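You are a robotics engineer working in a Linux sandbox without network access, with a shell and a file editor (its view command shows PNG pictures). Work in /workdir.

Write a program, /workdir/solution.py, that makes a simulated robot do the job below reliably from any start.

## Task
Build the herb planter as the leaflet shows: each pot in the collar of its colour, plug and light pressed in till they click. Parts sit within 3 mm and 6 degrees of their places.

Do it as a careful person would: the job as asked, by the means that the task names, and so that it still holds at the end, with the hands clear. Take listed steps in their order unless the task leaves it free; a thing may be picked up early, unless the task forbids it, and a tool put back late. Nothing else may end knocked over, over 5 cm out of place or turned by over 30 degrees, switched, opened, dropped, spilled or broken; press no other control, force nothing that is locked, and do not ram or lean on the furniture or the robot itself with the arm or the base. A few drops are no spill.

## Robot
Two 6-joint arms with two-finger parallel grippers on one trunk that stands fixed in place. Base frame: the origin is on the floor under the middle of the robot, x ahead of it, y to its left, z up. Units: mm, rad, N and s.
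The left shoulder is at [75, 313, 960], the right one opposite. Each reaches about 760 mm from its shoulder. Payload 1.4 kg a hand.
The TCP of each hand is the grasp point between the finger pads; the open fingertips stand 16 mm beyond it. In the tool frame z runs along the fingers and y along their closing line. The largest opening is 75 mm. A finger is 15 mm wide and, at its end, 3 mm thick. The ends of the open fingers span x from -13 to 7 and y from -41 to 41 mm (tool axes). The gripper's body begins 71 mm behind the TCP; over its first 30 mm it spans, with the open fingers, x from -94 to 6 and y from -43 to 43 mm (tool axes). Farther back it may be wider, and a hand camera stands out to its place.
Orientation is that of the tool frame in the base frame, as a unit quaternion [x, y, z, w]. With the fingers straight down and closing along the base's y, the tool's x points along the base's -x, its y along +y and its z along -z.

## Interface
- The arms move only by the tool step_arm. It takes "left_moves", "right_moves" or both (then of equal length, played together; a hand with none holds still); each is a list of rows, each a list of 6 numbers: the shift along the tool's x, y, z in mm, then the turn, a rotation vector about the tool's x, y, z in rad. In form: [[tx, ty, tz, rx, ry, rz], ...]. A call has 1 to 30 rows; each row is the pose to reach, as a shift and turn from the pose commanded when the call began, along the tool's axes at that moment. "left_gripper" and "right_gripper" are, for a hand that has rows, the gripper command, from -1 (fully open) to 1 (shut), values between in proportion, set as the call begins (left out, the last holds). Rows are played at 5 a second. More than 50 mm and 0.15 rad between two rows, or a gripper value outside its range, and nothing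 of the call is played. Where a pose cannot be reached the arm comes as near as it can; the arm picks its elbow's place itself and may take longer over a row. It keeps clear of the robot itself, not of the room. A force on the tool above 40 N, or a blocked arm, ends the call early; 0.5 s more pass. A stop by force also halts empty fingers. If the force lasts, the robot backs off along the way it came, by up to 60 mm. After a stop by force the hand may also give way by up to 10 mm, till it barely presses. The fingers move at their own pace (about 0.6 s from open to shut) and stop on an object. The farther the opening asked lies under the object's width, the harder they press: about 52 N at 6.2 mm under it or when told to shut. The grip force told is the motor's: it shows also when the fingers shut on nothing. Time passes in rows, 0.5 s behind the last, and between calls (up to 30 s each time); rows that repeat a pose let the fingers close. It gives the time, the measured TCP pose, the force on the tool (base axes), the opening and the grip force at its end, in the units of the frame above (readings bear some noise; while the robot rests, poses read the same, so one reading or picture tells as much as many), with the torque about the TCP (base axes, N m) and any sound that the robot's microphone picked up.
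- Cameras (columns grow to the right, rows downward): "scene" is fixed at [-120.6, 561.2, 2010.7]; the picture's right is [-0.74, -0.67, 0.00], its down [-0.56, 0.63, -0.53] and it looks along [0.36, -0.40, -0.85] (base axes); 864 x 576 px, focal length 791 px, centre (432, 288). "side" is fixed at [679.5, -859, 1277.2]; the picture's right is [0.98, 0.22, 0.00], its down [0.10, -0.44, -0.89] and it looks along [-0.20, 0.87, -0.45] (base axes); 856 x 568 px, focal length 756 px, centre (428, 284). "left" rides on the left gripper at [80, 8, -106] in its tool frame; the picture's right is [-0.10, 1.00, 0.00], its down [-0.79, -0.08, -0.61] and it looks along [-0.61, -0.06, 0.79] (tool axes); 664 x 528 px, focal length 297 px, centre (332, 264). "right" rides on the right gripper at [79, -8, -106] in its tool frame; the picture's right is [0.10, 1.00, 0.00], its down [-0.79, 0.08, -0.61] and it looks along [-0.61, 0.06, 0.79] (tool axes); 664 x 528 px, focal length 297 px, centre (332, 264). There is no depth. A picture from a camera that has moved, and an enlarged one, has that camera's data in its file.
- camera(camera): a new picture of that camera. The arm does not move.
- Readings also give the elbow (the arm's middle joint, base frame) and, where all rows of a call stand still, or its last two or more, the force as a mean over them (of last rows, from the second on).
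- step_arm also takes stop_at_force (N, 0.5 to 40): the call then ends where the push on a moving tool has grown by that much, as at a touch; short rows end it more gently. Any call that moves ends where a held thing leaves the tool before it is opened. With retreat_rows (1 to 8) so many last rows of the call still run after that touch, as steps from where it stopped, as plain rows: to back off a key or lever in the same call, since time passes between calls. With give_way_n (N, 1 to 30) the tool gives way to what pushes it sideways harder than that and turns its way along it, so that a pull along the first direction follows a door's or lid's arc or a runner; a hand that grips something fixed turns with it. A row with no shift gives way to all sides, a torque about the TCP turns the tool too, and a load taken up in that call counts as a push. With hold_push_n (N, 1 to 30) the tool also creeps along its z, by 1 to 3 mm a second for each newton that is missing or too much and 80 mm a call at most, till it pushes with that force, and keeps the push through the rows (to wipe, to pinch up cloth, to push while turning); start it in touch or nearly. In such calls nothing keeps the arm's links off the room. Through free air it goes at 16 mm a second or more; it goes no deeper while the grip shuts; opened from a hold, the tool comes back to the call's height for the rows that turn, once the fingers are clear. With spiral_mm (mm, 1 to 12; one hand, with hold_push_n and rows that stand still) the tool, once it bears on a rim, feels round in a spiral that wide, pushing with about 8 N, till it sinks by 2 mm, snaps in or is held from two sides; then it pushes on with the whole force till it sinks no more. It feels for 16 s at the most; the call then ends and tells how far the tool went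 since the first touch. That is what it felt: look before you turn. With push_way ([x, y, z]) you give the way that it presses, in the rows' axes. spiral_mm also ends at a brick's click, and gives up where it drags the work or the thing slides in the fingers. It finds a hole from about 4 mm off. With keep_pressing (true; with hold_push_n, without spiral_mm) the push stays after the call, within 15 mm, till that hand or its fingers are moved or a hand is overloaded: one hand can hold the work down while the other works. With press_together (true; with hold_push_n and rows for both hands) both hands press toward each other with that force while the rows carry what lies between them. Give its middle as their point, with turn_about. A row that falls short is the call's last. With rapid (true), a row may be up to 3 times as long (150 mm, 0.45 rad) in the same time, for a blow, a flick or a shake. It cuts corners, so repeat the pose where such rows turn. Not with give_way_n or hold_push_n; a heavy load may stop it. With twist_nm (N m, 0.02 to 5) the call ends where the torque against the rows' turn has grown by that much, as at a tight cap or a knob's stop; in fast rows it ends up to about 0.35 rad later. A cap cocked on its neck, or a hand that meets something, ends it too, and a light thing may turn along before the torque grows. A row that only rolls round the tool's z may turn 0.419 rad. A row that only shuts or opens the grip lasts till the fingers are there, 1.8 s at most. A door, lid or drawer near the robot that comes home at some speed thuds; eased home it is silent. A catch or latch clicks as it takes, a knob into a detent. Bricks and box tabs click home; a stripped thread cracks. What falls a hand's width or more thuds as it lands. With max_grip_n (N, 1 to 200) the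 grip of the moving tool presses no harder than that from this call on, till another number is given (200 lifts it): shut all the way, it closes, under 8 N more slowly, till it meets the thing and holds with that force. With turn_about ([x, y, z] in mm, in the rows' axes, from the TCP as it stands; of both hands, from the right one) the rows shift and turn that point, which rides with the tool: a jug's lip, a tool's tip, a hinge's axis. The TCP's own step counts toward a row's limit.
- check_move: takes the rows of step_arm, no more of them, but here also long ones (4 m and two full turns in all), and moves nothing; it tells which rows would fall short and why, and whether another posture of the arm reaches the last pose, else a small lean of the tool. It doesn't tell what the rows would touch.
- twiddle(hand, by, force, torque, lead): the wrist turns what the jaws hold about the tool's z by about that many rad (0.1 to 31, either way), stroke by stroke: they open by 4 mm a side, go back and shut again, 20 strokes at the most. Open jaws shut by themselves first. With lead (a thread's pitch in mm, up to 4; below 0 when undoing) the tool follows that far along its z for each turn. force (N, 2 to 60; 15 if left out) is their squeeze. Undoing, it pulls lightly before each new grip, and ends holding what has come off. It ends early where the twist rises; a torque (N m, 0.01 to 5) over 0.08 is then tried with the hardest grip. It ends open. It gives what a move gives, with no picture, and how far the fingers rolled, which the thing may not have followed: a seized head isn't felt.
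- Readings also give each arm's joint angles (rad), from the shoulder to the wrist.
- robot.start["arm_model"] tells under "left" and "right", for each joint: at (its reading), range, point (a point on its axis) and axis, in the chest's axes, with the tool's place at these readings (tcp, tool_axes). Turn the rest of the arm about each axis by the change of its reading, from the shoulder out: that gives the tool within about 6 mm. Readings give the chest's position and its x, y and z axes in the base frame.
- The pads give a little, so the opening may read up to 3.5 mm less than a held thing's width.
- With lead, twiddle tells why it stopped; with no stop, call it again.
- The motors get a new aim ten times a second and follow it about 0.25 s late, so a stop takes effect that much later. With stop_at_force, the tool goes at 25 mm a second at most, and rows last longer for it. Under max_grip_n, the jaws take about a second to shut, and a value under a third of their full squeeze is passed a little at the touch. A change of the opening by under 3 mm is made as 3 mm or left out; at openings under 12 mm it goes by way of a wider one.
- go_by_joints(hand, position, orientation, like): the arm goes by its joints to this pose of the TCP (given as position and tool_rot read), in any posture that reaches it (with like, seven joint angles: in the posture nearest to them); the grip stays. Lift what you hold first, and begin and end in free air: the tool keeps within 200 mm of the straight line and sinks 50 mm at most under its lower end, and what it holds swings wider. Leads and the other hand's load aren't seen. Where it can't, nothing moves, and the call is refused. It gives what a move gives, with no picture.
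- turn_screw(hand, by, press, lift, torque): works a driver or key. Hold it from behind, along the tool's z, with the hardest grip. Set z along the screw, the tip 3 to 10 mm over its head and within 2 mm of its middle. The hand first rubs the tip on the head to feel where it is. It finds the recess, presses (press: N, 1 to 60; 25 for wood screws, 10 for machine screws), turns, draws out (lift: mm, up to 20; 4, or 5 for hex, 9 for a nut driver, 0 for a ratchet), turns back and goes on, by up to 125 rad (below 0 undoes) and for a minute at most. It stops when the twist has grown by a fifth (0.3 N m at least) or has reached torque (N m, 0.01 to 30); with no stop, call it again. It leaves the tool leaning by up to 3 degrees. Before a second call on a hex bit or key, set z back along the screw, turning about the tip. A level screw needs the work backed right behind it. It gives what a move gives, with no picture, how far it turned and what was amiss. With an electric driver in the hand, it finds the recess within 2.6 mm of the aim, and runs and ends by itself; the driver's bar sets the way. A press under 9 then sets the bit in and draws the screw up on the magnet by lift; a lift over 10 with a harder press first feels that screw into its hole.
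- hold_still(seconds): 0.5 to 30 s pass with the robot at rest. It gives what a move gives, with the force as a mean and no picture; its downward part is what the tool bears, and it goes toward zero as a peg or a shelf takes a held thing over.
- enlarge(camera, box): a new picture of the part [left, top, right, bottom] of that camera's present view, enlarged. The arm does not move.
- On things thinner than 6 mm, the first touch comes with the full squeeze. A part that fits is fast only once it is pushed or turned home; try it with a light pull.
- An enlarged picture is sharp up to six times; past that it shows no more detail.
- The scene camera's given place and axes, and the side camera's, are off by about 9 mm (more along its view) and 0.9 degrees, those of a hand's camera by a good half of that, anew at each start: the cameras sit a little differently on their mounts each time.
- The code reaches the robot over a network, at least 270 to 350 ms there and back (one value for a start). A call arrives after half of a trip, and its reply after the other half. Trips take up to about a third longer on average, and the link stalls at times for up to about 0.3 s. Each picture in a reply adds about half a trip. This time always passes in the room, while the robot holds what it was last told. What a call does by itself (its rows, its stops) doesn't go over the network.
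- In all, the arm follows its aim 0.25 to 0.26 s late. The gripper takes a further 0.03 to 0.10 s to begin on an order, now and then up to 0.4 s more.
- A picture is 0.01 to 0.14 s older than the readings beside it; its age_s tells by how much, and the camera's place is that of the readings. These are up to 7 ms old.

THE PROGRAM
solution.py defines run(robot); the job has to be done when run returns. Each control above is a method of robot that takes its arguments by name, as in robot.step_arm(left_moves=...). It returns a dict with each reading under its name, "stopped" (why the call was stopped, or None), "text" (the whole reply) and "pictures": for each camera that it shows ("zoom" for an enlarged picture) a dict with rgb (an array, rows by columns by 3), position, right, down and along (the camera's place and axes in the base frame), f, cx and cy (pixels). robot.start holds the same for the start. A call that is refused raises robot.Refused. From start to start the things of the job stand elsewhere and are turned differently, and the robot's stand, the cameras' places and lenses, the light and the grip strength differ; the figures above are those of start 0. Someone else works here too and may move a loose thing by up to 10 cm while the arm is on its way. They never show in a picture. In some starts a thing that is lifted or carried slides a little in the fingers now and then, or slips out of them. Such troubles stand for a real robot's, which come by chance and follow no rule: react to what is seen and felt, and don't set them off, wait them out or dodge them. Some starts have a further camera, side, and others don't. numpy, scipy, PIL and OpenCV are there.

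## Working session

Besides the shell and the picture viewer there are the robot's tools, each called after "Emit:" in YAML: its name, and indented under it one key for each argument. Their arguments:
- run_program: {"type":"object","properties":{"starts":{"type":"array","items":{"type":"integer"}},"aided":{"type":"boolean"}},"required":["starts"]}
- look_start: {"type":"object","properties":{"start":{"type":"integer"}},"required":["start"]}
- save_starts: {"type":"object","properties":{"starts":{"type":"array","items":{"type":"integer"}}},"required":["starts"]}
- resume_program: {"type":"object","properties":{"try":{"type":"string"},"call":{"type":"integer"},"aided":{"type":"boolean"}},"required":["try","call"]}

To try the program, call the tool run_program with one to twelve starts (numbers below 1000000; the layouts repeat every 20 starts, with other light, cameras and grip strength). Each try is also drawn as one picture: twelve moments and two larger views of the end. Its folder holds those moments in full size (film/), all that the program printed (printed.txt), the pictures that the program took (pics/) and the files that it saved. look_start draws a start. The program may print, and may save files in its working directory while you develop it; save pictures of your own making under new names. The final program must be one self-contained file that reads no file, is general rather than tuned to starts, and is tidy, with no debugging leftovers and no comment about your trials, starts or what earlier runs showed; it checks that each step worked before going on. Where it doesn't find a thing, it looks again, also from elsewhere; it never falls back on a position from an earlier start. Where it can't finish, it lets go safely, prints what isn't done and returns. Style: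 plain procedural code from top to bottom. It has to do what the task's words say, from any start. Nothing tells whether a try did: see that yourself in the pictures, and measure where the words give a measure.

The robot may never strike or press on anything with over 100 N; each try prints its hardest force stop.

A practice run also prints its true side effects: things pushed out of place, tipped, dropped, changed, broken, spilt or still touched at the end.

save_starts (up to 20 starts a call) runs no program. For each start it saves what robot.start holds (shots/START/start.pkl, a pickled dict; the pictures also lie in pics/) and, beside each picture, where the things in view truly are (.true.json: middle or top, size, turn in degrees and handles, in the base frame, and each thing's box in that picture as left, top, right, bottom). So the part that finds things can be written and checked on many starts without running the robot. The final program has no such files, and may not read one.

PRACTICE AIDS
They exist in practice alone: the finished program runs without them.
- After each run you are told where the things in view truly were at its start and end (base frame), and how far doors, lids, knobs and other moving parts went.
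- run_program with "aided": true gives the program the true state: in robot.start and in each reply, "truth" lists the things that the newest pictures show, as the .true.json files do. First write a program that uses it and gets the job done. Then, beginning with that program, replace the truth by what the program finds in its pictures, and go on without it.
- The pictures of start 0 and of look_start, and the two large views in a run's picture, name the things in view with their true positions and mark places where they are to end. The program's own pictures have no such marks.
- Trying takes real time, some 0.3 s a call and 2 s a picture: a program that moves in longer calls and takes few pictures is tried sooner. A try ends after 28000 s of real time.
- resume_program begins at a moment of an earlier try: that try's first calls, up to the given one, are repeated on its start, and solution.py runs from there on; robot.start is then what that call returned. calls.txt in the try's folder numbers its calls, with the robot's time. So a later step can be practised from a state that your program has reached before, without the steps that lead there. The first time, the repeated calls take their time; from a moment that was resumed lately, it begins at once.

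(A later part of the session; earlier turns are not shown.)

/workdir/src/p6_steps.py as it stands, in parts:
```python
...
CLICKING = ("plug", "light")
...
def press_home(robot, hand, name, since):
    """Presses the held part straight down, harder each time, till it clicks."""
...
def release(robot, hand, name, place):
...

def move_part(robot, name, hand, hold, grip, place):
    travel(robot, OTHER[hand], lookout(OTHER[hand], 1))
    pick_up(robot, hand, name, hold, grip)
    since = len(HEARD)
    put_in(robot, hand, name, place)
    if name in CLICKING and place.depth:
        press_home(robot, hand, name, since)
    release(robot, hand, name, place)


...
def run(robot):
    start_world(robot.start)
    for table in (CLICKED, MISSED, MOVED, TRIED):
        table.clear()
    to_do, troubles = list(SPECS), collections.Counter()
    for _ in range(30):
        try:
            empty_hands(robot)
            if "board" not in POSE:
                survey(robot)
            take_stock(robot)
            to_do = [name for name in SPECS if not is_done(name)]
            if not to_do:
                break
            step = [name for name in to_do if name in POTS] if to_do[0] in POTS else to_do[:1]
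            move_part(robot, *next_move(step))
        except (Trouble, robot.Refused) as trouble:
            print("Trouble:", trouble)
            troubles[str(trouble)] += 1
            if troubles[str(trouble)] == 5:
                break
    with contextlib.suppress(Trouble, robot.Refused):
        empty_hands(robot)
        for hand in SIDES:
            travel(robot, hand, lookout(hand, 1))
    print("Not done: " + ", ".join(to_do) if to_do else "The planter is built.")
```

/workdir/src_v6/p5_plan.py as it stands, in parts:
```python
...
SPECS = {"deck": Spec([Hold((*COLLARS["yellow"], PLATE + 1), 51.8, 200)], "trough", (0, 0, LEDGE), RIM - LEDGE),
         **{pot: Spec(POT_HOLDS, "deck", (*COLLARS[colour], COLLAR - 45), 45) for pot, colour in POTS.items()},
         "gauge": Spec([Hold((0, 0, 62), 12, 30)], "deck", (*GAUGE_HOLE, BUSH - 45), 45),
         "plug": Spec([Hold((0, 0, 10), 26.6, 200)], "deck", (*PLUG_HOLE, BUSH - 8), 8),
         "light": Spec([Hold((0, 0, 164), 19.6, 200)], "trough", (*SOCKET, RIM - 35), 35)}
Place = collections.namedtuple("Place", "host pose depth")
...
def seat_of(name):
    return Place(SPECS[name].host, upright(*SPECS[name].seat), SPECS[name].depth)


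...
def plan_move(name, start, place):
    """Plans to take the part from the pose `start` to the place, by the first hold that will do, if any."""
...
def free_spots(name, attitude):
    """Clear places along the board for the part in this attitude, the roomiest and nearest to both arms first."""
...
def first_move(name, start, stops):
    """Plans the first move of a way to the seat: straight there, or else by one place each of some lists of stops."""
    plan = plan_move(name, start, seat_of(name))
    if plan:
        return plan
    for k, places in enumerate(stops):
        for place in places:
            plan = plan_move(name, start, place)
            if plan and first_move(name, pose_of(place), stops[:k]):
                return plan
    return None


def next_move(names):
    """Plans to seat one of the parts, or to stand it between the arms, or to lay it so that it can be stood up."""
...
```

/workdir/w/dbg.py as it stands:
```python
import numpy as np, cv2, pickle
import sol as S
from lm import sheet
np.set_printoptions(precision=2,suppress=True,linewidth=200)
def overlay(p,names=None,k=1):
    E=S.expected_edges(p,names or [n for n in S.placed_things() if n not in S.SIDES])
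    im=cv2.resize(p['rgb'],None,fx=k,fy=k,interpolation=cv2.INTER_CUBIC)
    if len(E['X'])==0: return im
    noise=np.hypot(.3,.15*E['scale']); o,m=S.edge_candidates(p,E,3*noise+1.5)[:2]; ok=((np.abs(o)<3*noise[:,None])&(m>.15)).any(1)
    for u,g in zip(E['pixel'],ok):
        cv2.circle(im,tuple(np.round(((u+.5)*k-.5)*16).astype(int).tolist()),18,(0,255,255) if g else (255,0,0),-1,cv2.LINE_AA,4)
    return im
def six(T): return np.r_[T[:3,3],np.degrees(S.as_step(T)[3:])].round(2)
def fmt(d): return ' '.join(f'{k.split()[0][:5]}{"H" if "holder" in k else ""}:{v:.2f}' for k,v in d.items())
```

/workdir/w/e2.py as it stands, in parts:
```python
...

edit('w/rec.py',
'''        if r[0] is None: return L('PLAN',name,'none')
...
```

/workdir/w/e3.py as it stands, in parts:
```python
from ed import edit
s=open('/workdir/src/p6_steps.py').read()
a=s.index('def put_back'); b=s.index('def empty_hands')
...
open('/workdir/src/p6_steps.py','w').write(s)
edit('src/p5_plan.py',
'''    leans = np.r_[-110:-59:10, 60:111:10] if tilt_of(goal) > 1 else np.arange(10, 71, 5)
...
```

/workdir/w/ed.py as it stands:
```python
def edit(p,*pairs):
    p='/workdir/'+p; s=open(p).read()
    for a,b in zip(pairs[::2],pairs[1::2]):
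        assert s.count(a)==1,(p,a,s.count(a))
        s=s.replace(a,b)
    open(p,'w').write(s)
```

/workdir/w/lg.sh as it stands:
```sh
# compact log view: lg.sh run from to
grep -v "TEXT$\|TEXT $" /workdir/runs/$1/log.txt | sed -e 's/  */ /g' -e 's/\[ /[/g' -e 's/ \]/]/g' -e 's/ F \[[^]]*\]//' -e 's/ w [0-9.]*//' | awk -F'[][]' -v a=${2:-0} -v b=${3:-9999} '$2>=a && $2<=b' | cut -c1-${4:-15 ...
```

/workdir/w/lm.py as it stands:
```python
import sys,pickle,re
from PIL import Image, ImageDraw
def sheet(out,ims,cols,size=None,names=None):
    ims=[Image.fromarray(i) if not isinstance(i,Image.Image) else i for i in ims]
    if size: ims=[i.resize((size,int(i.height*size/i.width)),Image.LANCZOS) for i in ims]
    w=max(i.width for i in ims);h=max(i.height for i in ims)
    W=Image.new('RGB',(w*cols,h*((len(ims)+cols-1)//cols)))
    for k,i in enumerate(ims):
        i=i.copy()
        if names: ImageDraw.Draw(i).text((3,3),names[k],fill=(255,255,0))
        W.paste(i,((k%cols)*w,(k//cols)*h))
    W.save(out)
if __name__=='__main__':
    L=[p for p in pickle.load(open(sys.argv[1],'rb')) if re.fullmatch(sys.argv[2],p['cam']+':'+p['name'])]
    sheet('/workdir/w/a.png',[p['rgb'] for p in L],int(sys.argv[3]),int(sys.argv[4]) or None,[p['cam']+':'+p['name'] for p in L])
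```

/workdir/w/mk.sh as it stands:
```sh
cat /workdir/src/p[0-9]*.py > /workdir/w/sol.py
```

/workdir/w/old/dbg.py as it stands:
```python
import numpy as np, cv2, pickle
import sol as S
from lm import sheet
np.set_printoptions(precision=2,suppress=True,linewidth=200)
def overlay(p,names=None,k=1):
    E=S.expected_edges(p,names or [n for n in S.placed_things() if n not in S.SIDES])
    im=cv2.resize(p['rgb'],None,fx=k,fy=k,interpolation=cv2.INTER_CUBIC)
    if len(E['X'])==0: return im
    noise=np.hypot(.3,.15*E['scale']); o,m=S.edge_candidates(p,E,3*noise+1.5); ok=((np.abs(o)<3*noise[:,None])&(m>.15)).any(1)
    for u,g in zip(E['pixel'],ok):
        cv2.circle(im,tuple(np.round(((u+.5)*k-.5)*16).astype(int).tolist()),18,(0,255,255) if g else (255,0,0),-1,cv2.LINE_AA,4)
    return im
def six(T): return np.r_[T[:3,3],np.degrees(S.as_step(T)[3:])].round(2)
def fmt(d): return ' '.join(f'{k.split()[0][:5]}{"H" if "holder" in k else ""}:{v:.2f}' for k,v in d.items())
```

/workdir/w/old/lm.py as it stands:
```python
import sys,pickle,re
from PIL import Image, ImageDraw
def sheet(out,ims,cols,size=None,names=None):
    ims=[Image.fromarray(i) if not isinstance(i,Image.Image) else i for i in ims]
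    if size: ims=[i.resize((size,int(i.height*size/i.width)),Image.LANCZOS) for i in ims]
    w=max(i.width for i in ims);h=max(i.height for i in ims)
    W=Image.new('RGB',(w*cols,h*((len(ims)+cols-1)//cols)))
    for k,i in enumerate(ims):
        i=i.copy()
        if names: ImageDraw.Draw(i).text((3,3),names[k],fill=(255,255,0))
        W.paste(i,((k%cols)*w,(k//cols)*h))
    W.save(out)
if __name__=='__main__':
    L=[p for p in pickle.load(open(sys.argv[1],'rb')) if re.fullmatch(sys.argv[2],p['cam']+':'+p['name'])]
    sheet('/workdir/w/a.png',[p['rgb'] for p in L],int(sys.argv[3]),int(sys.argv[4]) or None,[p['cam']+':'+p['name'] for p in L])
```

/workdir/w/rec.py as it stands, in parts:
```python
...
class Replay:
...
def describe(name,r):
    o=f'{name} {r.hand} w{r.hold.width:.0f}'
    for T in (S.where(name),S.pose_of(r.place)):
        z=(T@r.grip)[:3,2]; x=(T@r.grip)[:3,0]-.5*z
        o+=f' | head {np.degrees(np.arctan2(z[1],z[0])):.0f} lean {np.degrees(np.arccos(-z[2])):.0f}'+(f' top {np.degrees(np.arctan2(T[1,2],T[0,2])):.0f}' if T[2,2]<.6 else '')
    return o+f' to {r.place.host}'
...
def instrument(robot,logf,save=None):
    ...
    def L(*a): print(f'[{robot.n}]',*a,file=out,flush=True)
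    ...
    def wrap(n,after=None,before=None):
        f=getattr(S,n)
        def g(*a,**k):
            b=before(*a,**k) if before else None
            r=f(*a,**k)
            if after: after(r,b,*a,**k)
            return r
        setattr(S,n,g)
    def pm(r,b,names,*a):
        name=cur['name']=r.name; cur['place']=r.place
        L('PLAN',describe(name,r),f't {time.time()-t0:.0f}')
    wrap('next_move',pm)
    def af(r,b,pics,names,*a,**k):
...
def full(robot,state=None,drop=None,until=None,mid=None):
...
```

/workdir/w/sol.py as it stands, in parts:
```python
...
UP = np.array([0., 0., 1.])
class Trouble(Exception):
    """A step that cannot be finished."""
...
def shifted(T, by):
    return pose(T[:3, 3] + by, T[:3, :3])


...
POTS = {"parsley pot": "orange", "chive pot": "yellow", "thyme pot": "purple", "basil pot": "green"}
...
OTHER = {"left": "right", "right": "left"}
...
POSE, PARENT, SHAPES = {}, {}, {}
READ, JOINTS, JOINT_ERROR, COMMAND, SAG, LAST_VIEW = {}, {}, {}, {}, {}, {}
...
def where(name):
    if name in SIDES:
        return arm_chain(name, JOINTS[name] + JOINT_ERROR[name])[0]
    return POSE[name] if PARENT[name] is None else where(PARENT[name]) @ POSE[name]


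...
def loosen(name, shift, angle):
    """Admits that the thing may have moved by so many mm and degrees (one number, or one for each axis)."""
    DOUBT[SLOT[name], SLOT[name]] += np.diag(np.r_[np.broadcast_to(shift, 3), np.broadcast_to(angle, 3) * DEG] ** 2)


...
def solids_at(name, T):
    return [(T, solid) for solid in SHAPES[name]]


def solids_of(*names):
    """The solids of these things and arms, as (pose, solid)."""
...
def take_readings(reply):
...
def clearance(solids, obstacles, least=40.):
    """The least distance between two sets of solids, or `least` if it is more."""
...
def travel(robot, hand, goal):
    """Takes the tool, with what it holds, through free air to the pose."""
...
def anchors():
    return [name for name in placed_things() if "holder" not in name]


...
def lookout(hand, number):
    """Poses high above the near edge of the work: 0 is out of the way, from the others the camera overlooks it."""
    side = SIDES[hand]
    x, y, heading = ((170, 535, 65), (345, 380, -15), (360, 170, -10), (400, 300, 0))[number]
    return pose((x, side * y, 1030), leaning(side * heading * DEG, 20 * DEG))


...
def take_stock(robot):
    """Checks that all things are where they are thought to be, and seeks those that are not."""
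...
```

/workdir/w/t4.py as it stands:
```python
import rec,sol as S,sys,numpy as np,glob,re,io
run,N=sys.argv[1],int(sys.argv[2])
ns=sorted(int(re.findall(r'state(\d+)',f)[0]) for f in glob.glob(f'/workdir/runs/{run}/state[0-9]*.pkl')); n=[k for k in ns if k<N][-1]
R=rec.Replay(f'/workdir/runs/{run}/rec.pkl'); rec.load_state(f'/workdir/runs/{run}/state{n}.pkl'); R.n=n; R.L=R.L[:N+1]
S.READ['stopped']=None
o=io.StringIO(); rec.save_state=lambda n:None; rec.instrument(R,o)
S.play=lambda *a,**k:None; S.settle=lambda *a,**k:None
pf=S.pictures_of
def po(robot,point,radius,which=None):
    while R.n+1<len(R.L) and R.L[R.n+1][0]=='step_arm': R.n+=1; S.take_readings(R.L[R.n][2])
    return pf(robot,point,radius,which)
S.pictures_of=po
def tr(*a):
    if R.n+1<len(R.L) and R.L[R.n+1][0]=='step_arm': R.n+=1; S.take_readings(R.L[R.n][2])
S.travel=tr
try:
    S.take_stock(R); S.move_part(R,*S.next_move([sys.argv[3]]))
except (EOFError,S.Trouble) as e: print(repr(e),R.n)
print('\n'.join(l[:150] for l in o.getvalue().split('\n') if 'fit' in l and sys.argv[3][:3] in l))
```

```bash
cd /workdir; python - <<'E'
import sys; sys.path.insert(0,'w')
from ed import edit
edit('src/p5_plan.py',
'''        if plan:
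            return plan
    raise Trouble("neither hand can take the " + " or the ".join(names))
''','''        if plan:
            return plan
    return None
''')
edit('src/p6_steps.py',
'''def move_part(robot, name, hand, hold, grip, place):
    travel(robot, OTHER[hand], lookout(OTHER[hand], 1))
''','''def move_part(robot, plan, press=True):
    name, hand, hold, grip, place = plan
    travel(robot, OTHER[hand], lookout(OTHER[hand], 1))
''',
'''    if name in CLICKING and place.depth:
        press_home(robot, hand, name, since)
    release(robot, hand, name, place)
''','''    if press and name in CLICKING and place.depth:
        press_home(robot, hand, name, since)
    release(robot, hand, name, place)


def is_under_light(name):
    return name != "light" and clearance(solids_at(name, shifted(where(name), 160 * UP)), solids_of("light")) < 35


def fetch_from_under_light(robot, name):
    """Lets the light wait in its socket, unpressed, while the part is taken from under its bar to a free spot."""
    holder = Place("board", POSE["light"], SPECS["light"].depth)
    for part, places in (("light", [seat_of("light")]), (name, free_spots(name, np.eye(4))[:4]), ("light", [holder])):
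        plan = next(filter(None, (plan_move(part, where(part), place) for place in places)), None)
        if not plan:
            raise Trouble(f"neither hand can take the {part}")
        move_part(robot, plan, press=False)
        take_stock(robot)


def do_step(robot, names):
    """Takes one of these parts to its seat, or a move nearer to it."""
    plan = next_move(names)
    if plan:
        move_part(robot, plan)
    elif PARENT["light"] == "board" and is_under_light(names[0]):
        fetch_from_under_light(robot, names[0])
    else:
        raise Trouble("neither hand can take the " + " or the ".join(names))
''',
'''            step = [name for name in to_do if name in POTS] if to_do[0] in POTS else to_do[:1]
            move_part(robot, *next_move(step))
''','''            do_step(robot, [name for name in to_do if name in POTS] if to_do[0] in POTS else to_do[:1])
''')
s=open('w/rec.py').read()
s=s.replace('''    def pm(r,b,names,*a):
        name=cur['name']=r.name; cur['place']=r.place
        L('PLAN',describe(name,r),f't {time.time()-t0:.0f}')
    wrap('next_move',pm)''','''    def pm(rb,r,**k):
        name=cur['name']=r.name; cur['place']=r.place
        L('PLAN',describe(name,r),f't {time.time()-t0:.0f}')
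    wrap('move_part',None,pm)''')
open('w/rec.py','w').write(s)
E
sed -i 's/S.move_part(R,\*S.next_move/S.move_part(R,S.next_move/' w/t4.py; sh w/mk.sh; cp solution.py w/final_050.py; cat > solution.py <<'E'
import sys; sys.path.insert(0,'/workdir/w')
import rec
def run(robot): rec.full(robot)
E
```

```text
(no output)
```

Emit:
run_program:
  starts: [121]

```text
start 121: the program ran to its end; ended at 1568 s after 644 calls; force stops 0; side effects: none; picture: runs/051_start121/film.png
truly, at the start (base frame, mm): pot deck middle [550.0, 175.0, 780.0], turned 0.0 degrees; basil net pot middle [430.0, -400.0, 791.0], turned -90.0 degrees; thyme net pot middle [425.0, 280.0, 791.0], turned -90.0 degrees; chive net pot middle [430.0, -315.0, 791.0], turned -90.0 degrees; parsley net pot middle [510.0, 280.0, 791.0], turned -90.0 degrees; water gauge middle [585.0, 280.0, 806.0], turned -90.0 degrees; filler plug middle [505.0, -320.0, 772.0], turned -90.0 degrees; planter light middle [597.0, -360.0, 851.0], turned -90.0 degrees
truly, at the end (base frame, mm): pot deck middle [579.0, -70.0, 830.0], turned -90.0 degrees; basil net pot middle [579.0, 55.0, 822.0], turned -60.0 degrees; thyme net pot middle [579.0, -10.0, 822.0], turned -83.0 degrees; chive net pot middle [580.0, -75.0, 822.0], turned -60.0 degrees; parsley net pot middle [580.0, -140.0, 822.0], turned -105.0 degrees; water gauge middle [601.0, -203.0, 831.0], turned -156.0 degrees; filler plug middle [560.0, -203.0, 835.0], turned -90.0 degrees; planter light middle [605.0, -70.0, 887.0], turned -91.0 degrees
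truly, parts that move: nutcracker lever turns from -95 (shut) to 0 (open) degrees: -95 at the start, -95 to -95 on the way, -95 at the end
[644] The planter is built.
real s 2027 cpu 205
```

```bash
cd /workdir; sh w/lg.sh 051_start121 0 999 130 | grep "PLAN\|FIND\|STATE\|PRINT" | tail -22; grep -c . runs/050_start121/calls.txt;  grep -n "camera" runs/050_start121/calls.txt | awk '{print $1,$2}' | awk -F: 'NR%3==0{printf "%s; ",$2}' | cut -c1-500
```

```text
[16] PLAN deck left w52 | head 15 lean 25 | head -75 lean 25 to board t 39
[67] STATE 67
[74] PLAN deck right w52 | head 30 lean 35 | head 30 lean 35 to trough t 201
[147] STATE 147
[154] PLAN parsley pot left w51 | head -23 lean 65 | head -38 lean 65 to deck t 455
[209] STATE 209
[216] PLAN chive pot right w51 | head 22 lean 40 | head 52 lean 40 to deck t 625
[269] STATE 269
[276] PLAN thyme pot left w51 | head -38 lean 45 | head -30 lean 45 to deck t 806
[327] STATE 327
[334] PLAN basil pot right w51 | head 22 lean 50 | head 52 lean 50 to deck t 1002
[390] STATE 390
[397] PLAN gauge left w12 | head -5 lean 34 | head -38 lean 35 to board t 1187
[445] STATE 445
[452] PLAN gauge right w12 | head 37 lean 35 | head -0 lean 35 to deck t 1334
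[507] STATE 507
[514] PLAN plug right w27 | head -0 lean 35 | head 0 lean 35 to deck t 1546
[571] STATE 571
[578] PLAN light right w20 | head -0 lean 62 | head -0 lean 60 to trough t 1752
[635] STATE 635
[642] STATE 642
[644] PRINT The planter is built.
527
15 33.0; 76 174.0; 136 310.3; 196 451.7; 259 605.2; 321 756.5; 383 906.1; 437 1035.2; 496 1176.7; 503 1198.0; 510 1216.8; 517 1237.2; 524 1258.1; 
```

```bash
cd /workdir; sed -n 486,500p runs/050_start121/calls.txt | tr '\n' ';'; cat > solution.py <<'E'
import sys; sys.path.insert(0,'/workdir/w')
import rec, sol as S
def run(robot):
    ls=rec.load_state
    def load(p):
        ls(p); S.take_readings(robot.start)
        for h in S.SIDES: S.COMMAND[h]=S.JOINTS[h]; S.loosen(h,.01,.7)
        for n in S.anchors()[1:]: S.loosen(n,1,.3)
    rec.load_state=load
    rec.full(robot,('051_start121',507))
E
```

```text
486 1160.7 s step_arm;487 1161.1 s enlarge;488 1161.6 s enlarge;489 1162.2 s enlarge;490 1162.8 s enlarge;491 1170.1 s step_arm;492 1174.7 s step_arm;493 1175.1 s enlarge;494 1175.6 s enlarge;495 1176.2 s camera;496 1176.7 s camera;497 1177.3 s camera;498 1193.6 s step_arm;499 1195.8 s step_arm;500 1196.3 s enlarge;
```

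Emit:
resume_program:
  try: "050_start121"
  call: 492

```text
start 121: the program ran to its end; ended at 2053 s after 349 calls; force stops 0; side effects: none; picture: runs/052_start121/film.png
truly, at the start (base frame, mm): pot deck middle [550.0, 175.0, 780.0], turned 0.0 degrees; basil net pot middle [430.0, -400.0, 791.0], turned -90.0 degrees; thyme net pot middle [425.0, 280.0, 791.0], turned -90.0 degrees; chive net pot middle [430.0, -315.0, 791.0], turned -90.0 degrees; parsley net pot middle [510.0, 280.0, 791.0], turned -90.0 degrees; water gauge middle [585.0, 280.0, 806.0], turned -90.0 degrees; filler plug middle [505.0, -320.0, 772.0], turned -90.0 degrees; planter light middle [597.0, -360.0, 851.0], turned -90.0 degrees
truly, at the end (base frame, mm): pot deck middle [579.0, -70.0, 830.0], turned -90.0 degrees; basil net pot middle [579.0, 56.0, 822.0], turned -60.0 degrees; thyme net pot middle [580.0, -10.0, 822.0], turned -83.0 degrees; chive net pot middle [580.0, -75.0, 822.0], turned -60.0 degrees; parsley net pot middle [580.0, -140.0, 822.0], turned -105.0 degrees; water gauge middle [600.0, -203.0, 831.0], turned -148.0 degrees; filler plug middle [560.0, -203.0, 835.0], turned -105.0 degrees; planter light middle [605.0, -70.0, 887.0], turned -91.0 degrees
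[856] The planter is built.
real s 1160 cpu 91
```

```bash
cd /workdir; ls runs | tail -3; sh w/lg.sh 052_start121 0 999 130 | grep "PLAN\|FIND\|PRINT\|snap\|PRESSED\|DRAWN\|STOCK"; sh w/lg.sh 052_start121 680 735 140 | grep -v "travel"
```

```text
050_start131
051_start121
052_start121
[514] FIND plug True [566. -310.1 759. -0.1 0.1 -90.1]
[514] STOCK done: ['deck', 'parsl', 'chive', 'thyme', 'basil', 'gauge']
[514] PLAN light right w20 | head -0 lean 62 | head -0 lean 60 to trough t 20
[546] DRAWN 11
[591] STOCK done: ['deck', 'parsl', 'chive', 'thyme', 'basil', 'gauge']
[591] PLAN plug right w27 | head 0 lean 20 | head 30 lean 20 to board t 306
[646] STOCK done: ['deck', 'parsl', 'chive', 'thyme', 'basil', 'gauge']
[646] PLAN light right w20 | head 1 lean 60 | head -0 lean 62 to board t 450
[674] DRAWN 6
[714] STOCK done: ['deck', 'parsl', 'chive', 'thyme', 'basil', 'gauge']
[721] STOCK done: ['deck', 'parsl', 'chive', 'thyme', 'basil', 'gauge']
[721] PLAN plug right w27 | head 45 lean 20 | head -0 lean 20 to deck t 692
[774] TEXT heard: snap
[774] PRESSED KeepS({'plug'})
[788] STOCK done: ['deck', 'parsl', 'chive', 'thyme', 'basil', 'gauge', 'plug']
[788] PLAN light right w20 | head -0 lean 62 | head -0 lean 60 to trough t 894
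[812] DRAWN 10
[840] TEXT heard: snap
[840] PRESSED KeepS({'light', 'plug'})
[854] STOCK done: ['deck', 'parsl', 'chive', 'thyme', 'basil', 'gauge', 'plug', 'light']
[856] PRINT The planter is built.
[684] settle r miss [-0.5 -1.9 -0.2] off [2.3 1.8 59.8 -0.1 -0.1 -0.3] 
[687] fit lescsi tro:190/190/0 lig:311/316/0 off [3.7 0.6 59.7 -0.2 -0.5 -0.5] dL [-0.4 -0.5 -0.2]
[689] settle r miss [-0.2 -0.2 0.5] off [0.1 1.7 43.5 0. 0. -0.1] 
[692] fit lescsi tro:196/197/0 lig:340/375/0 off [0.8 2.2 44.3 0.1 0. -0.2] dL [-0.2 -0.2 0.1]
[694] feel_in r miss [-3.5 1. -6.9] off [-1.1 -6.3 27.5 -1.3 0. 0.2] 
[697] fit lescsi tro:184/184/0 lig:377/410/0 off [-1. -0.2 27.8 0.7 0.1 0.1] dL [-0.1 -0.1 0.1]
[698] glide r miss [0.5 0.2 4.2] off [-0. 0.4 1.2 -0. -0.1 0.] 
[701] fit lescsi tro:181/181/0 lig:408/454/0 off [-0.4 0.1 0.6 -0.2 0.1 0.] dL [-0.2 -0.1 0.1]
[702] glide r miss [0.1 0.4 -0.] 
[703] grip r (26.6,) 26.7 0.0
[704] glide r miss [3.1 -0.5 6.8] 
[707] fit lescsi tro:239/246/1 lig:423/453/0 off [-0.3 0.2 -0.1 -0.2 0.1 -0.] dL [0.2 -0.1 0.6]
[714] fit sc tro:68/68/0 lig:0/0/0 off [-0.3 0.1 -0.1 -0.2 0.1 -0.1] 
[714] fit sc tro:87/87/0 lig:126/128/0 off [-0.2 0.1 -0. -0.2 0. -0.1] 
[714] fit le tro:87/128/2 lig:52/66/0 off [-0.3 0.1 0. -0.2 0. -0.1] dL [0.2 0.2 -0.2]
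[714] fit ri tro:53/84/1 lig:43/70/0 off [-0.4 0.1 0.1 -0.2 0. -0.1] dR [-0.3 -0.9 -0.4]
[714] fit si tro:62/69/0 lig:121/130/0 off [-0.4 0.1 0. -0.2 0.1 -0.1] 
[714] STOCK done: ['deck', 'parsl', 'chive', 'thyme', 'basil', 'gauge']
[714] STATE 714
[721] fit sc tro:68/68/0 
[721] fit sc tro:87/87/0 
[721] fit le tro:110/145/1 dL [-0. 0.6 -0.]
[721] fit ri tro:60/81/1 dR [0.2 -0.4 -0.4]
[721] fit si tro:67/74/0 
[721] STOCK done: ['deck', 'parsl', 'chive', 'thyme', 'basil', 'gauge']
[721] PLAN plug right w27 | head 45 lean 20 | head -0 lean 20 to deck t 692
[723] grip r (44.6,) 44.7 0.1
[726] fit risc dec:27/28/0 plu:59/60/0 at [446.4 -9.2 758.8 0.5 -0.2 -60.] dR [0.4 0.1 0.4]
[727] glide r miss [1.8 8.4 9.4] 
[731] settle r miss [-0.8 -1. -1.6] 
[733] fit risc dec:27/28/0 plu:61/64/0 at [446.4 -10. 758.8 0.6 -0.2 -60.] dR [0.6 0.1 0.2]
[734] glide r miss [0.9 1. 2.8] 
```

View /workdir/runs/052_start121/film.png

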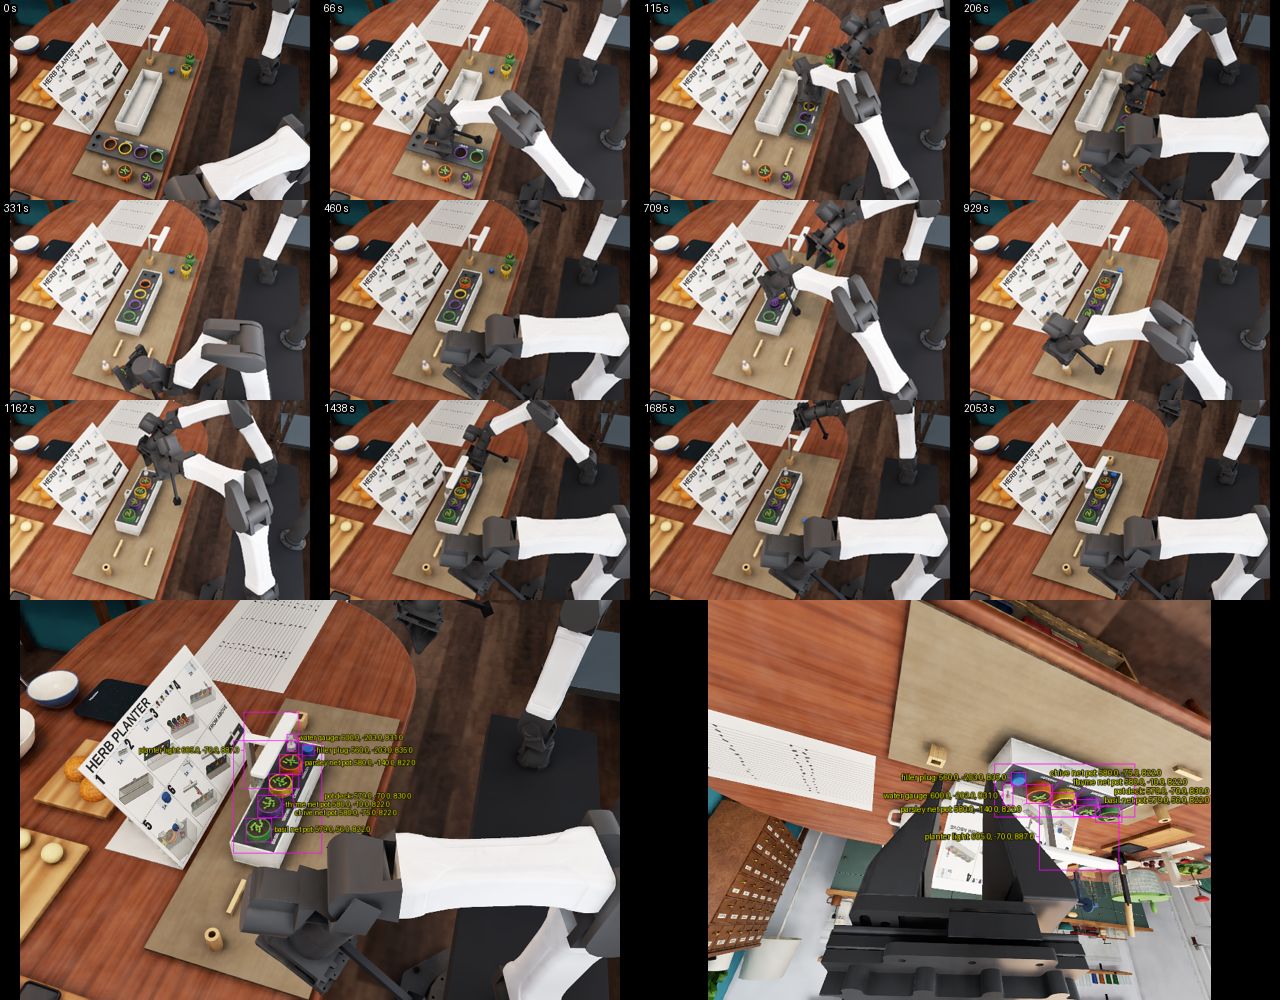

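```bash
cd /workdir; sh w/mk.sh; cp w/sol.py solution.py; cp -r src src_v7; awk 'length>120' solution.py | wc -l; python -c "import ast;ast.parse(open('solution.py').read())"; wc -l solution.py; tail -100 solution.py | head -45; df -h . | tail -1
```

```text
0
1600 solution.py
def move_part(robot, plan, press=True):
    name, hand, hold, grip, place = plan
    travel(robot, OTHER[hand], lookout(OTHER[hand], 1))
    pick_up(robot, hand, name, hold, grip)
    since = len(HEARD)
    put_in(robot, hand, name, place)
    if press and name in CLICKING and place.depth:
        press_home(robot, hand, name, since)
    release(robot, hand, name, place)


def is_under_light(name):
    return name != "light" and clearance(solids_at(name, shifted(where(name), 160 * UP)), solids_of("light")) < 35


def fetch_from_under_light(robot, name):
    """Lets the light wait in its socket, unpressed, while the part is taken from under its bar to a free spot."""
    holder = Place("board", POSE["light"], SPECS["light"].depth)
    for part, places in (("light", [seat_of("light")]), (name, free_spots(name, np.eye(4))[:4]), ("light", [holder])):
        plan = next(filter(None, (plan_move(part, where(part), place) for place in places)), None)
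        if not plan:
            raise Trouble(f"neither hand can take the {part}")
        move_part(robot, plan, press=False)
        take_stock(robot)


def do_step(robot, names):
    """Takes one of these parts to its seat, or a move nearer to it."""
    plan = next_move(names)
    if plan:
        move_part(robot, plan)
    elif PARENT["light"] == "board" and is_under_light(names[0]):
        fetch_from_under_light(robot, names[0])
    else:
        raise Trouble("neither hand can take the " + " or the ".join(names))


def set_down(robot, hand, name):
    """Lowers the held part straight onto whatever is under it."""
    solids, below = solids_of(hand, name), obstacles_for(hand)
    for drop in range(0, 300, 2):
        if clearance([(shifted(T, -drop * UP), solid) for T, solid in solids], below, 2) < 2:
            play(robot, hand, dithered(line_to(hand, shifted(where(hand), -drop * UP), 3), 1, 6))
            break

/dev/vda        252G   44G   38G  54% /
```

Emit:
run_program:
  starts: [132,133,134,135,136,137,138,139,140,141,142,143]

```text
start 132: the program ran to its end; ended at 1459 s after 599 calls; force stops 0; side effects: none; picture: runs/053_start132/film.png
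truly, at the start (base frame, mm): pot deck middle [550.0, 175.0, 780.0], turned 0.0 degrees; basil net pot middle [430.0, -400.0, 791.0], turned -90.0 degrees; thyme net pot middle [425.0, 280.0, 791.0], turned -90.0 degrees; chive net pot middle [430.0, -315.0, 791.0], turned -90.0 degrees; parsley net pot middle [510.0, 280.0, 791.0], turned -90.0 degrees; water gauge middle [585.0, 280.0, 806.0], turned -90.0 degrees; filler plug middle [505.0, -320.0, 772.0], turned -90.0 degrees; planter light middle [597.0, -360.0, 851.0], turned -90.0 degrees; planter board middle [550.0, -70.0, 778.0], turned -90.0 degrees; herb trough middle [590.0, -70.0, 796.0], turned -90.0 degrees
truly, at the end (base frame, mm): pot deck middle [578.0, -71.0, 830.0], turned -90.0 degrees; basil net pot middle [579.0, 55.0, 822.0], turned -68.0 degrees; thyme net pot middle [579.0, -11.0, 822.0], turned -172.0 degrees; chive net pot middle [579.0, -76.0, 822.0], turned -51.0 degrees; parsley net pot middle [578.0, -141.0, 822.0], turned -58.0 degrees; water gauge middle [599.0, -203.0, 831.0], turned -157.0 degrees; filler plug middle [558.0, -204.0, 835.0], turned -90.0 degrees; planter light middle [603.0, -70.0, 887.0], turned -91.0 degrees
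truly, parts that move: nutcracker lever turns from -95 (shut) to 0 (open) degrees: -95 at the start, -95 to -95 on the way, -95 at the end
Trouble: the left arm fell short: stopped in row 9 (left hand): the held thing left the tool; the commanded pose is now the measured one
The planter is built.

start 133: the program ran to its end; ended at 1468 s after 616 calls; force stops 0; side effects: none; picture: runs/053_start133/film.png
truly, at the start (base frame, mm): pot deck middle [550.0, 175.0, 780.0], turned 0.0 degrees; basil net pot middle [430.0, -400.0, 791.0], turned -90.0 degrees; thyme net pot middle [425.0, 280.0, 791.0], turned -90.0 degrees; chive net pot middle [430.0, -315.0, 791.0], turned -90.0 degrees; parsley net pot middle [510.0, 280.0, 791.0], turned -90.0 degrees; water gauge middle [585.0, 280.0, 806.0], turned -90.0 degrees; filler plug middle [505.0, -320.0, 772.0], turned -90.0 degrees; planter light middle [597.0, -360.0, 851.0], turned -90.0 degrees
truly, at the end (base frame, mm): pot deck middle [579.0, -70.0, 830.0], turned -90.0 degrees; basil net pot middle [580.0, 55.0, 822.0], turned 27.0 degrees; thyme net pot middle [580.0, -10.0, 822.0], turned -73.0 degrees; chive net pot middle [580.0, -76.0, 822.0], turned -56.0 degrees; parsley net pot middle [579.0, -141.0, 822.0], turned -169.0 degrees; water gauge middle [600.0, -203.0, 831.0], turned -149.0 degrees; filler plug middle [559.0, -203.0, 835.0], turned -90.0 degrees; planter light middle [605.0, -70.0, 887.0], turned -90.0 degrees
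truly, parts that move: nutcracker lever turns from -95 (shut) to 0 (open) degrees: -95 at the start, -95 to -95 on the way, -95 at the end
The planter is built.

start 134: the program ran to its end; ended at 1367 s after 573 calls; force stops 0; side effects: none; picture: runs/053_start134/film.png
truly, at the start (base frame, mm): pot deck middle [550.0, 175.0, 780.0], turned 0.0 degrees; basil net pot middle [430.0, -400.0, 791.0], turned -90.0 degrees; thyme net pot middle [425.0, 280.0, 791.0], turned -90.0 degrees; chive net pot middle [430.0, -315.0, 791.0], turned -90.0 degrees; parsley net pot middle [510.0, 280.0, 791.0], turned -90.0 degrees; water gauge middle [585.0, 280.0, 806.0], turned -90.0 degrees; filler plug middle [505.0, -320.0, 772.0], turned -90.0 degrees; planter light middle [597.0, -360.0, 851.0], turned -90.0 degrees; planter board middle [550.0, -70.0, 778.0], turned -90.0 degrees; herb trough middle [590.0, -70.0, 796.0], turned -90.0 degrees
truly, at the end (base frame, mm): pot deck middle [578.0, -70.0, 830.0], turned -90.0 degrees; basil net pot middle [578.0, 55.0, 822.0], turned -67.0 degrees; thyme net pot middle [578.0, -11.0, 822.0], turned -82.0 degrees; chive net pot middle [578.0, -76.0, 822.0], turned -58.0 degrees; parsley net pot middle [579.0, -141.0, 822.0], turned -150.0 degrees; water gauge middle [599.0, -203.0, 831.0], turned -150.0 degrees; filler plug middle [558.0, -203.0, 835.0], turned -91.0 degrees; planter light middle [604.0, -70.0, 887.0], turned -90.0 degrees
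truly, parts that move: nutcracker lever turns from -95 (shut) to 0 (open) degrees: -95 at the start, -95 to -95 on the way, -95 at the end
The planter is built.

start 135: the program ran to its end; ended at 1384 s after 570 calls; force stops 0; side effects: none; picture: runs/053_start135/film.png
truly, at the start (base frame, mm): pot deck middle [550.0, 175.0, 780.0], turned 0.0 degrees; basil net pot middle [430.0, -400.0, 791.0], turned -90.0 degrees; thyme net pot middle [425.0, 280.0, 791.0], turned -90.0 degrees; chive net pot middle [430.0, -315.0, 791.0], turned -90.0 degrees; parsley net pot middle [510.0, 280.0, 791.0], turned -90.0 degrees; water gauge middle [585.0, 280.0, 806.0], turned -90.0 degrees; filler plug middle [505.0, -320.0, 772.0], turned -90.0 degrees; planter light middle [597.0, -360.0, 851.0], turned -90.0 degrees
truly, at the end (base frame, mm): pot deck middle [580.0, -70.0, 830.0], turned -90.0 degrees; basil net pot middle [580.0, 55.0, 822.0], turned 9.0 degrees; thyme net pot middle [580.0, -11.0, 822.0], turned -156.0 degrees; chive net pot middle [580.0, -75.0, 822.0], turned -22.0 degrees; parsley net pot middle [581.0, -141.0, 822.0], turned -149.0 degrees; water gauge middle [602.0, -203.0, 831.0], turned -153.0 degrees; filler plug middle [560.0, -203.0, 835.0], turned -82.0 degrees; planter light middle [605.0, -70.0, 887.0], turned -90.0 degrees
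truly, parts that move: nutcracker lever turns from -95 (shut) to 0 (open) degrees: -95 at the start, -95 to -95 on the way, -95 at the end
The planter is built.

start 136: the program ran to its end; ended at 1368 s after 569 calls; force stops 0; side effects: none; picture: runs/053_start136/film.png
truly, at the start (base frame, mm): pot deck middle [550.0, 175.0, 780.0], turned 0.0 degrees; basil net pot middle [430.0, -400.0, 791.0], turned -90.0 degrees; thyme net pot middle [425.0, 280.0, 791.0], turned -90.0 degrees; chive net pot middle [430.0, -315.0, 791.0], turned -90.0 degrees; parsley net pot middle [510.0, 280.0, 791.0], turned -90.0 degrees; water gauge middle [585.0, 280.0, 806.0], turned -90.0 degrees; filler plug middle [505.0, -320.0, 772.0], turned -90.0 degrees; planter light middle [597.0, -360.0, 851.0], turned -90.0 degrees; planter board middle [550.0, -70.0, 778.0], turned -90.0 degrees; herb trough middle [590.0, -70.0, 796.0], turned -90.0 degrees
truly, at the end (base frame, mm): pot deck middle [580.0, -69.0, 830.0], turned -90.0 degrees; basil net pot middle [580.0, 56.0, 822.0], turned 8.0 degrees; thyme net pot middle [580.0, -10.0, 822.0], turned -82.0 degrees; chive net pot middle [581.0, -74.0, 822.0], turned -22.0 degrees; parsley net pot middle [580.0, -140.0, 822.0], turned -105.0 degrees; water gauge middle [601.0, -202.0, 831.0], turned -139.0 degrees; filler plug middle [560.0, -202.0, 835.0], turned -90.0 degrees; planter light middle [604.0, -70.0, 887.0], turned -90.0 degrees
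truly, parts that move: nutcracker lever turns from -95 (shut) to 0 (open) degrees: -95 at the start, -95 to -95 on the way, -95 at the end
The planter is built.

start 137: the program ran to its end; ended at 1477 s after 636 calls; force stops 0; side effects: none; picture: runs/053_start137/film.png
truly, at the start (base frame, mm): pot deck middle [550.0, 175.0, 780.0], turned 0.0 degrees; basil net pot middle [430.0, -400.0, 791.0], turned -90.0 degrees; thyme net pot middle [425.0, 280.0, 791.0], turned -90.0 degrees; chive net pot middle [430.0, -315.0, 791.0], turned -90.0 degrees; parsley net pot middle [510.0, 280.0, 791.0], turned -90.0 degrees; water gauge middle [585.0, 280.0, 806.0], turned -90.0 degrees; filler plug middle [505.0, -320.0, 772.0], turned -90.0 degrees; planter light middle [597.0, -360.0, 851.0], turned -90.0 degrees
truly, at the end (base frame, mm): pot deck middle [578.0, -71.0, 830.0], turned -90.0 degrees; basil net pot middle [580.0, 54.0, 822.0], turned -68.0 degrees; thyme net pot middle [579.0, -11.0, 822.0], turned -75.0 degrees; chive net pot middle [579.0, -76.0, 822.0], turned -45.0 degrees; parsley net pot middle [578.0, -141.0, 822.0], turned -105.0 degrees; water gauge middle [598.0, -204.0, 831.0], turned -149.0 degrees; filler plug middle [557.0, -204.0, 835.0], turned -91.0 degrees; planter light middle [604.0, -71.0, 887.0], turned -91.0 degrees
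truly, parts that move: nutcracker lever turns from -95 (shut) to 0 (open) degrees: -95 at the start, -95 to -95 on the way, -95 at the end
The planter is built.

start 138: the program ran to its end; ended at 1363 s after 564 calls; force stops 0; side effects: none; picture: runs/053_start138/film.png
truly, at the start (base frame, mm): pot deck middle [550.0, 175.0, 780.0], turned 0.0 degrees; basil net pot middle [430.0, -400.0, 791.0], turned -90.0 degrees; thyme net pot middle [425.0, 280.0, 791.0], turned -90.0 degrees; chive net pot middle [430.0, -315.0, 791.0], turned -90.0 degrees; parsley net pot middle [510.0, 280.0, 791.0], turned -90.0 degrees; water gauge middle [585.0, 280.0, 806.0], turned -90.0 degrees; filler plug middle [505.0, -320.0, 772.0], turned -90.0 degrees; planter light middle [597.0, -360.0, 851.0], turned -90.0 degrees
truly, at the end (base frame, mm): pot deck middle [580.0, -69.0, 830.0], turned -90.0 degrees; basil net pot middle [579.0, 56.0, 822.0], turned -67.0 degrees; thyme net pot middle [580.0, -10.0, 822.0], turned -75.0 degrees; chive net pot middle [580.0, -74.0, 822.0], turned -62.0 degrees; parsley net pot middle [581.0, -139.0, 822.0], turned -149.0 degrees; water gauge middle [602.0, -201.0, 831.0], turned -156.0 degrees; filler plug middle [561.0, -202.0, 835.0], turned -89.0 degrees; planter light middle [605.0, -70.0, 887.0], turned -90.0 degrees
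truly, parts that move: nutcracker lever turns from -95 (shut) to 0 (open) degrees: -95 at the start, -95 to -95 on the way, -95 at the end
The planter is built.

start 139: the program ran to its end; ended at 1480 s after 620 calls; force stops 0; side effects: none; picture: runs/053_start139/film.png
truly, at the start (base frame, mm): pot deck middle [550.0, 175.0, 780.0], turned 0.0 degrees; basil net pot middle [430.0, -400.0, 791.0], turned -90.0 degrees; thyme net pot middle [425.0, 280.0, 791.0], turned -90.0 degrees; chive net pot middle [430.0, -315.0, 791.0], turned -90.0 degrees; parsley net pot middle [510.0, 280.0, 791.0], turned -90.0 degrees; water gauge middle [585.0, 280.0, 806.0], turned -90.0 degrees; filler plug middle [505.0, -320.0, 772.0], turned -90.0 degrees; planter light middle [597.0, -360.0, 851.0], turned -90.0 degrees
truly, at the end (base frame, mm): pot deck middle [580.0, -70.0, 830.0], turned -90.0 degrees; basil net pot middle [580.0, 55.0, 822.0], turned -68.0 degrees; thyme net pot middle [579.0, -10.0, 822.0], turned -74.0 degrees; chive net pot middle [580.0, -75.0, 822.0], turned -22.0 degrees; parsley net pot middle [580.0, -140.0, 822.0], turned -151.0 degrees; water gauge middle [600.0, -203.0, 831.0], turned -148.0 degrees; filler plug middle [559.0, -203.0, 835.0], turned -87.0 degrees; planter light middle [604.0, -70.0, 887.0], turned -90.0 degrees
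truly, parts that move: hand coffee mill crank turns from 0 (shut) to 360 (open) degrees: 0 at the start, 0 to 0 on the way, 0 at the end; nutcracker lever turns from -95 (shut) to 0 (open) degrees: -95 at the start, -95 to -95 on the way, -95 at the end
Trouble: the plug is not where it was
The planter is built.

start 140: the program ran to its end; ended at 1518 s after 634 calls; force stops 0; side effects: none; picture: runs/053_start140/film.png
truly, at the start (base frame, mm): pot deck middle [550.0, 175.0, 780.0], turned 0.0 degrees; basil net pot middle [430.0, -400.0, 791.0], turned -90.0 degrees; thyme net pot middle [425.0, 280.0, 791.0], turned -90.0 degrees; chive net pot middle [430.0, -315.0, 791.0], turned -90.0 degrees; parsley net pot middle [510.0, 280.0, 791.0], turned -90.0 degrees; water gauge middle [585.0, 280.0, 806.0], turned -90.0 degrees; filler plug middle [505.0, -320.0, 772.0], turned -90.0 degrees; planter light middle [597.0, -360.0, 851.0], turned -90.0 degrees
truly, at the end (base frame, mm): pot deck middle [578.0, -70.0, 830.0], turned -90.0 degrees; basil net pot middle [578.0, 55.0, 822.0], turned -72.0 degrees; thyme net pot middle [578.0, -10.0, 822.0], turned -153.0 degrees; chive net pot middle [579.0, -75.0, 822.0], turned -48.0 degrees; parsley net pot middle [579.0, -140.0, 822.0], turned -142.0 degrees; water gauge middle [599.0, -203.0, 831.0], turned -158.0 degrees; filler plug middle [558.0, -203.0, 835.0], turned -130.0 degrees; planter light middle [604.0, -70.0, 887.0], turned -90.0 degrees
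truly, parts that move: nutcracker lever turns from -95 (shut) to 0 (open) degrees: -95 at the start, -95 to -95 on the way, -95 at the end
Trouble: the plug is not where it was
The planter is built.

start 141: the program ran to its end; ended at 1475 s after 628 calls; force stops 0; side effects: none; picture: runs/053_start141/film.png
truly, at the start (base frame, mm): pot deck middle [550.0, 175.0, 780.0], turned 0.0 degrees; basil net pot middle [430.0, -400.0, 791.0], turned -90.0 degrees; thyme net pot middle [425.0, 280.0, 791.0], turned -90.0 degrees; chive net pot middle [430.0, -315.0, 791.0], turned -90.0 degrees; parsley net pot middle [510.0, 280.0, 791.0], turned -90.0 degrees; water gauge middle [585.0, 280.0, 806.0], turned -90.0 degrees; filler plug middle [505.0, -320.0, 772.0], turned -90.0 degrees; planter light middle [597.0, -360.0, 851.0], turned -90.0 degrees; planter board middle [550.0, -70.0, 778.0], turned -90.0 degrees; herb trough middle [590.0, -70.0, 796.0], turned -90.0 degrees
truly, at the end (base frame, mm): pot deck middle [580.0, -69.0, 830.0], turned -90.0 degrees; basil net pot middle [579.0, 56.0, 822.0], turned -67.0 degrees; thyme net pot middle [579.0, -10.0, 822.0], turned -83.0 degrees; chive net pot middle [580.0, -74.0, 822.0], turned -67.0 degrees; parsley net pot middle [580.0, -140.0, 822.0], turned -104.0 degrees; water gauge middle [601.0, -202.0, 831.0], turned -148.0 degrees; filler plug middle [560.0, -203.0, 835.0], turned -90.0 degrees; planter light middle [605.0, -70.0, 887.0], turned -90.0 degrees
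truly, parts that move: nutcracker lever turns from -95 (shut) to 0 (open) degrees: -95 at the start, -95 to -95 on the way, -95 at the end
The planter is built.

start 142: the program ran to its end; ended at 1392 s after 567 calls; force stops 0; side effects: none; picture: runs/053_start142/film.png
truly, at the start (base frame, mm): pot deck middle [550.0, 175.0, 780.0], turned 0.0 degrees; basil net pot middle [430.0, -400.0, 791.0], turned -90.0 degrees; thyme net pot middle [425.0, 280.0, 791.0], turned -90.0 degrees; chive net pot middle [430.0, -315.0, 791.0], turned -90.0 degrees; parsley net pot middle [510.0, 280.0, 791.0], turned -90.0 degrees; water gauge middle [585.0, 280.0, 806.0], turned -90.0 degrees; filler plug middle [505.0, -320.0, 772.0], turned -90.0 degrees; planter light middle [597.0, -360.0, 851.0], turned -90.0 degrees
truly, at the end (base frame, mm): pot deck middle [579.0, -70.0, 830.0], turned -90.0 degrees; basil net pot middle [579.0, 55.0, 822.0], turned -68.0 degrees; thyme net pot middle [580.0, -10.0, 822.0], turned -83.0 degrees; chive net pot middle [580.0, -75.0, 822.0], turned -45.0 degrees; parsley net pot middle [580.0, -140.0, 822.0], turned -105.0 degrees; water gauge middle [600.0, -203.0, 831.0], turned -149.0 degrees; filler plug middle [560.0, -203.0, 835.0], turned -90.0 degrees; planter light middle [604.0, -70.0, 887.0], turned -90.0 degrees
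truly, parts that move: nutcracker lever turns from -95 (shut) to 0 (open) degrees: -95 at the start, -95 to -95 on the way, -95 at the end
The planter is built.

start 143: the program ran to its end; ended at 1409 s after 597 calls; force stops 0; side effects: none; picture: runs/053_start143/film.png
truly, at the start (base frame, mm): pot deck middle [550.0, 175.0, 780.0], turned 0.0 degrees; basil net pot middle [430.0, -400.0, 791.0], turned -90.0 degrees; thyme net pot middle [425.0, 280.0, 791.0], turned -90.0 degrees; chive net pot middle [430.0, -315.0, 791.0], turned -90.0 degrees; parsley net pot middle [510.0, 280.0, 791.0], turned -90.0 degrees; water gauge middle [585.0, 280.0, 806.0], turned -90.0 degrees; filler plug middle [505.0, -320.0, 772.0], turned -90.0 degrees; planter light middle [597.0, -360.0, 851.0], turned -90.0 degrees
truly, at the end (base frame, mm): pot deck middle [580.0, -70.0, 830.0], turned -90.0 degrees; basil net pot middle [579.0, 55.0, 822.0], turned 17.0 degrees; thyme net pot middle [580.0, -10.0, 822.0], turned -74.0 degrees; chive net pot middle [580.0, -76.0, 822.0], turned -6.0 degrees; parsley net pot middle [580.0, -140.0, 822.0], turned -149.0 degrees; water gauge middle [601.0, -203.0, 831.0], turned -156.0 degrees; filler plug middle [560.0, -203.0, 835.0], turned -91.0 degrees; planter light middle [605.0, -69.0, 887.0], turned -91.0 degrees
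truly, parts that move: nutcracker lever turns from -95 (shut) to 0 (open) degrees: -95 at the start, -95 to -95 on the way, -95 at the end
The planter is built.
```

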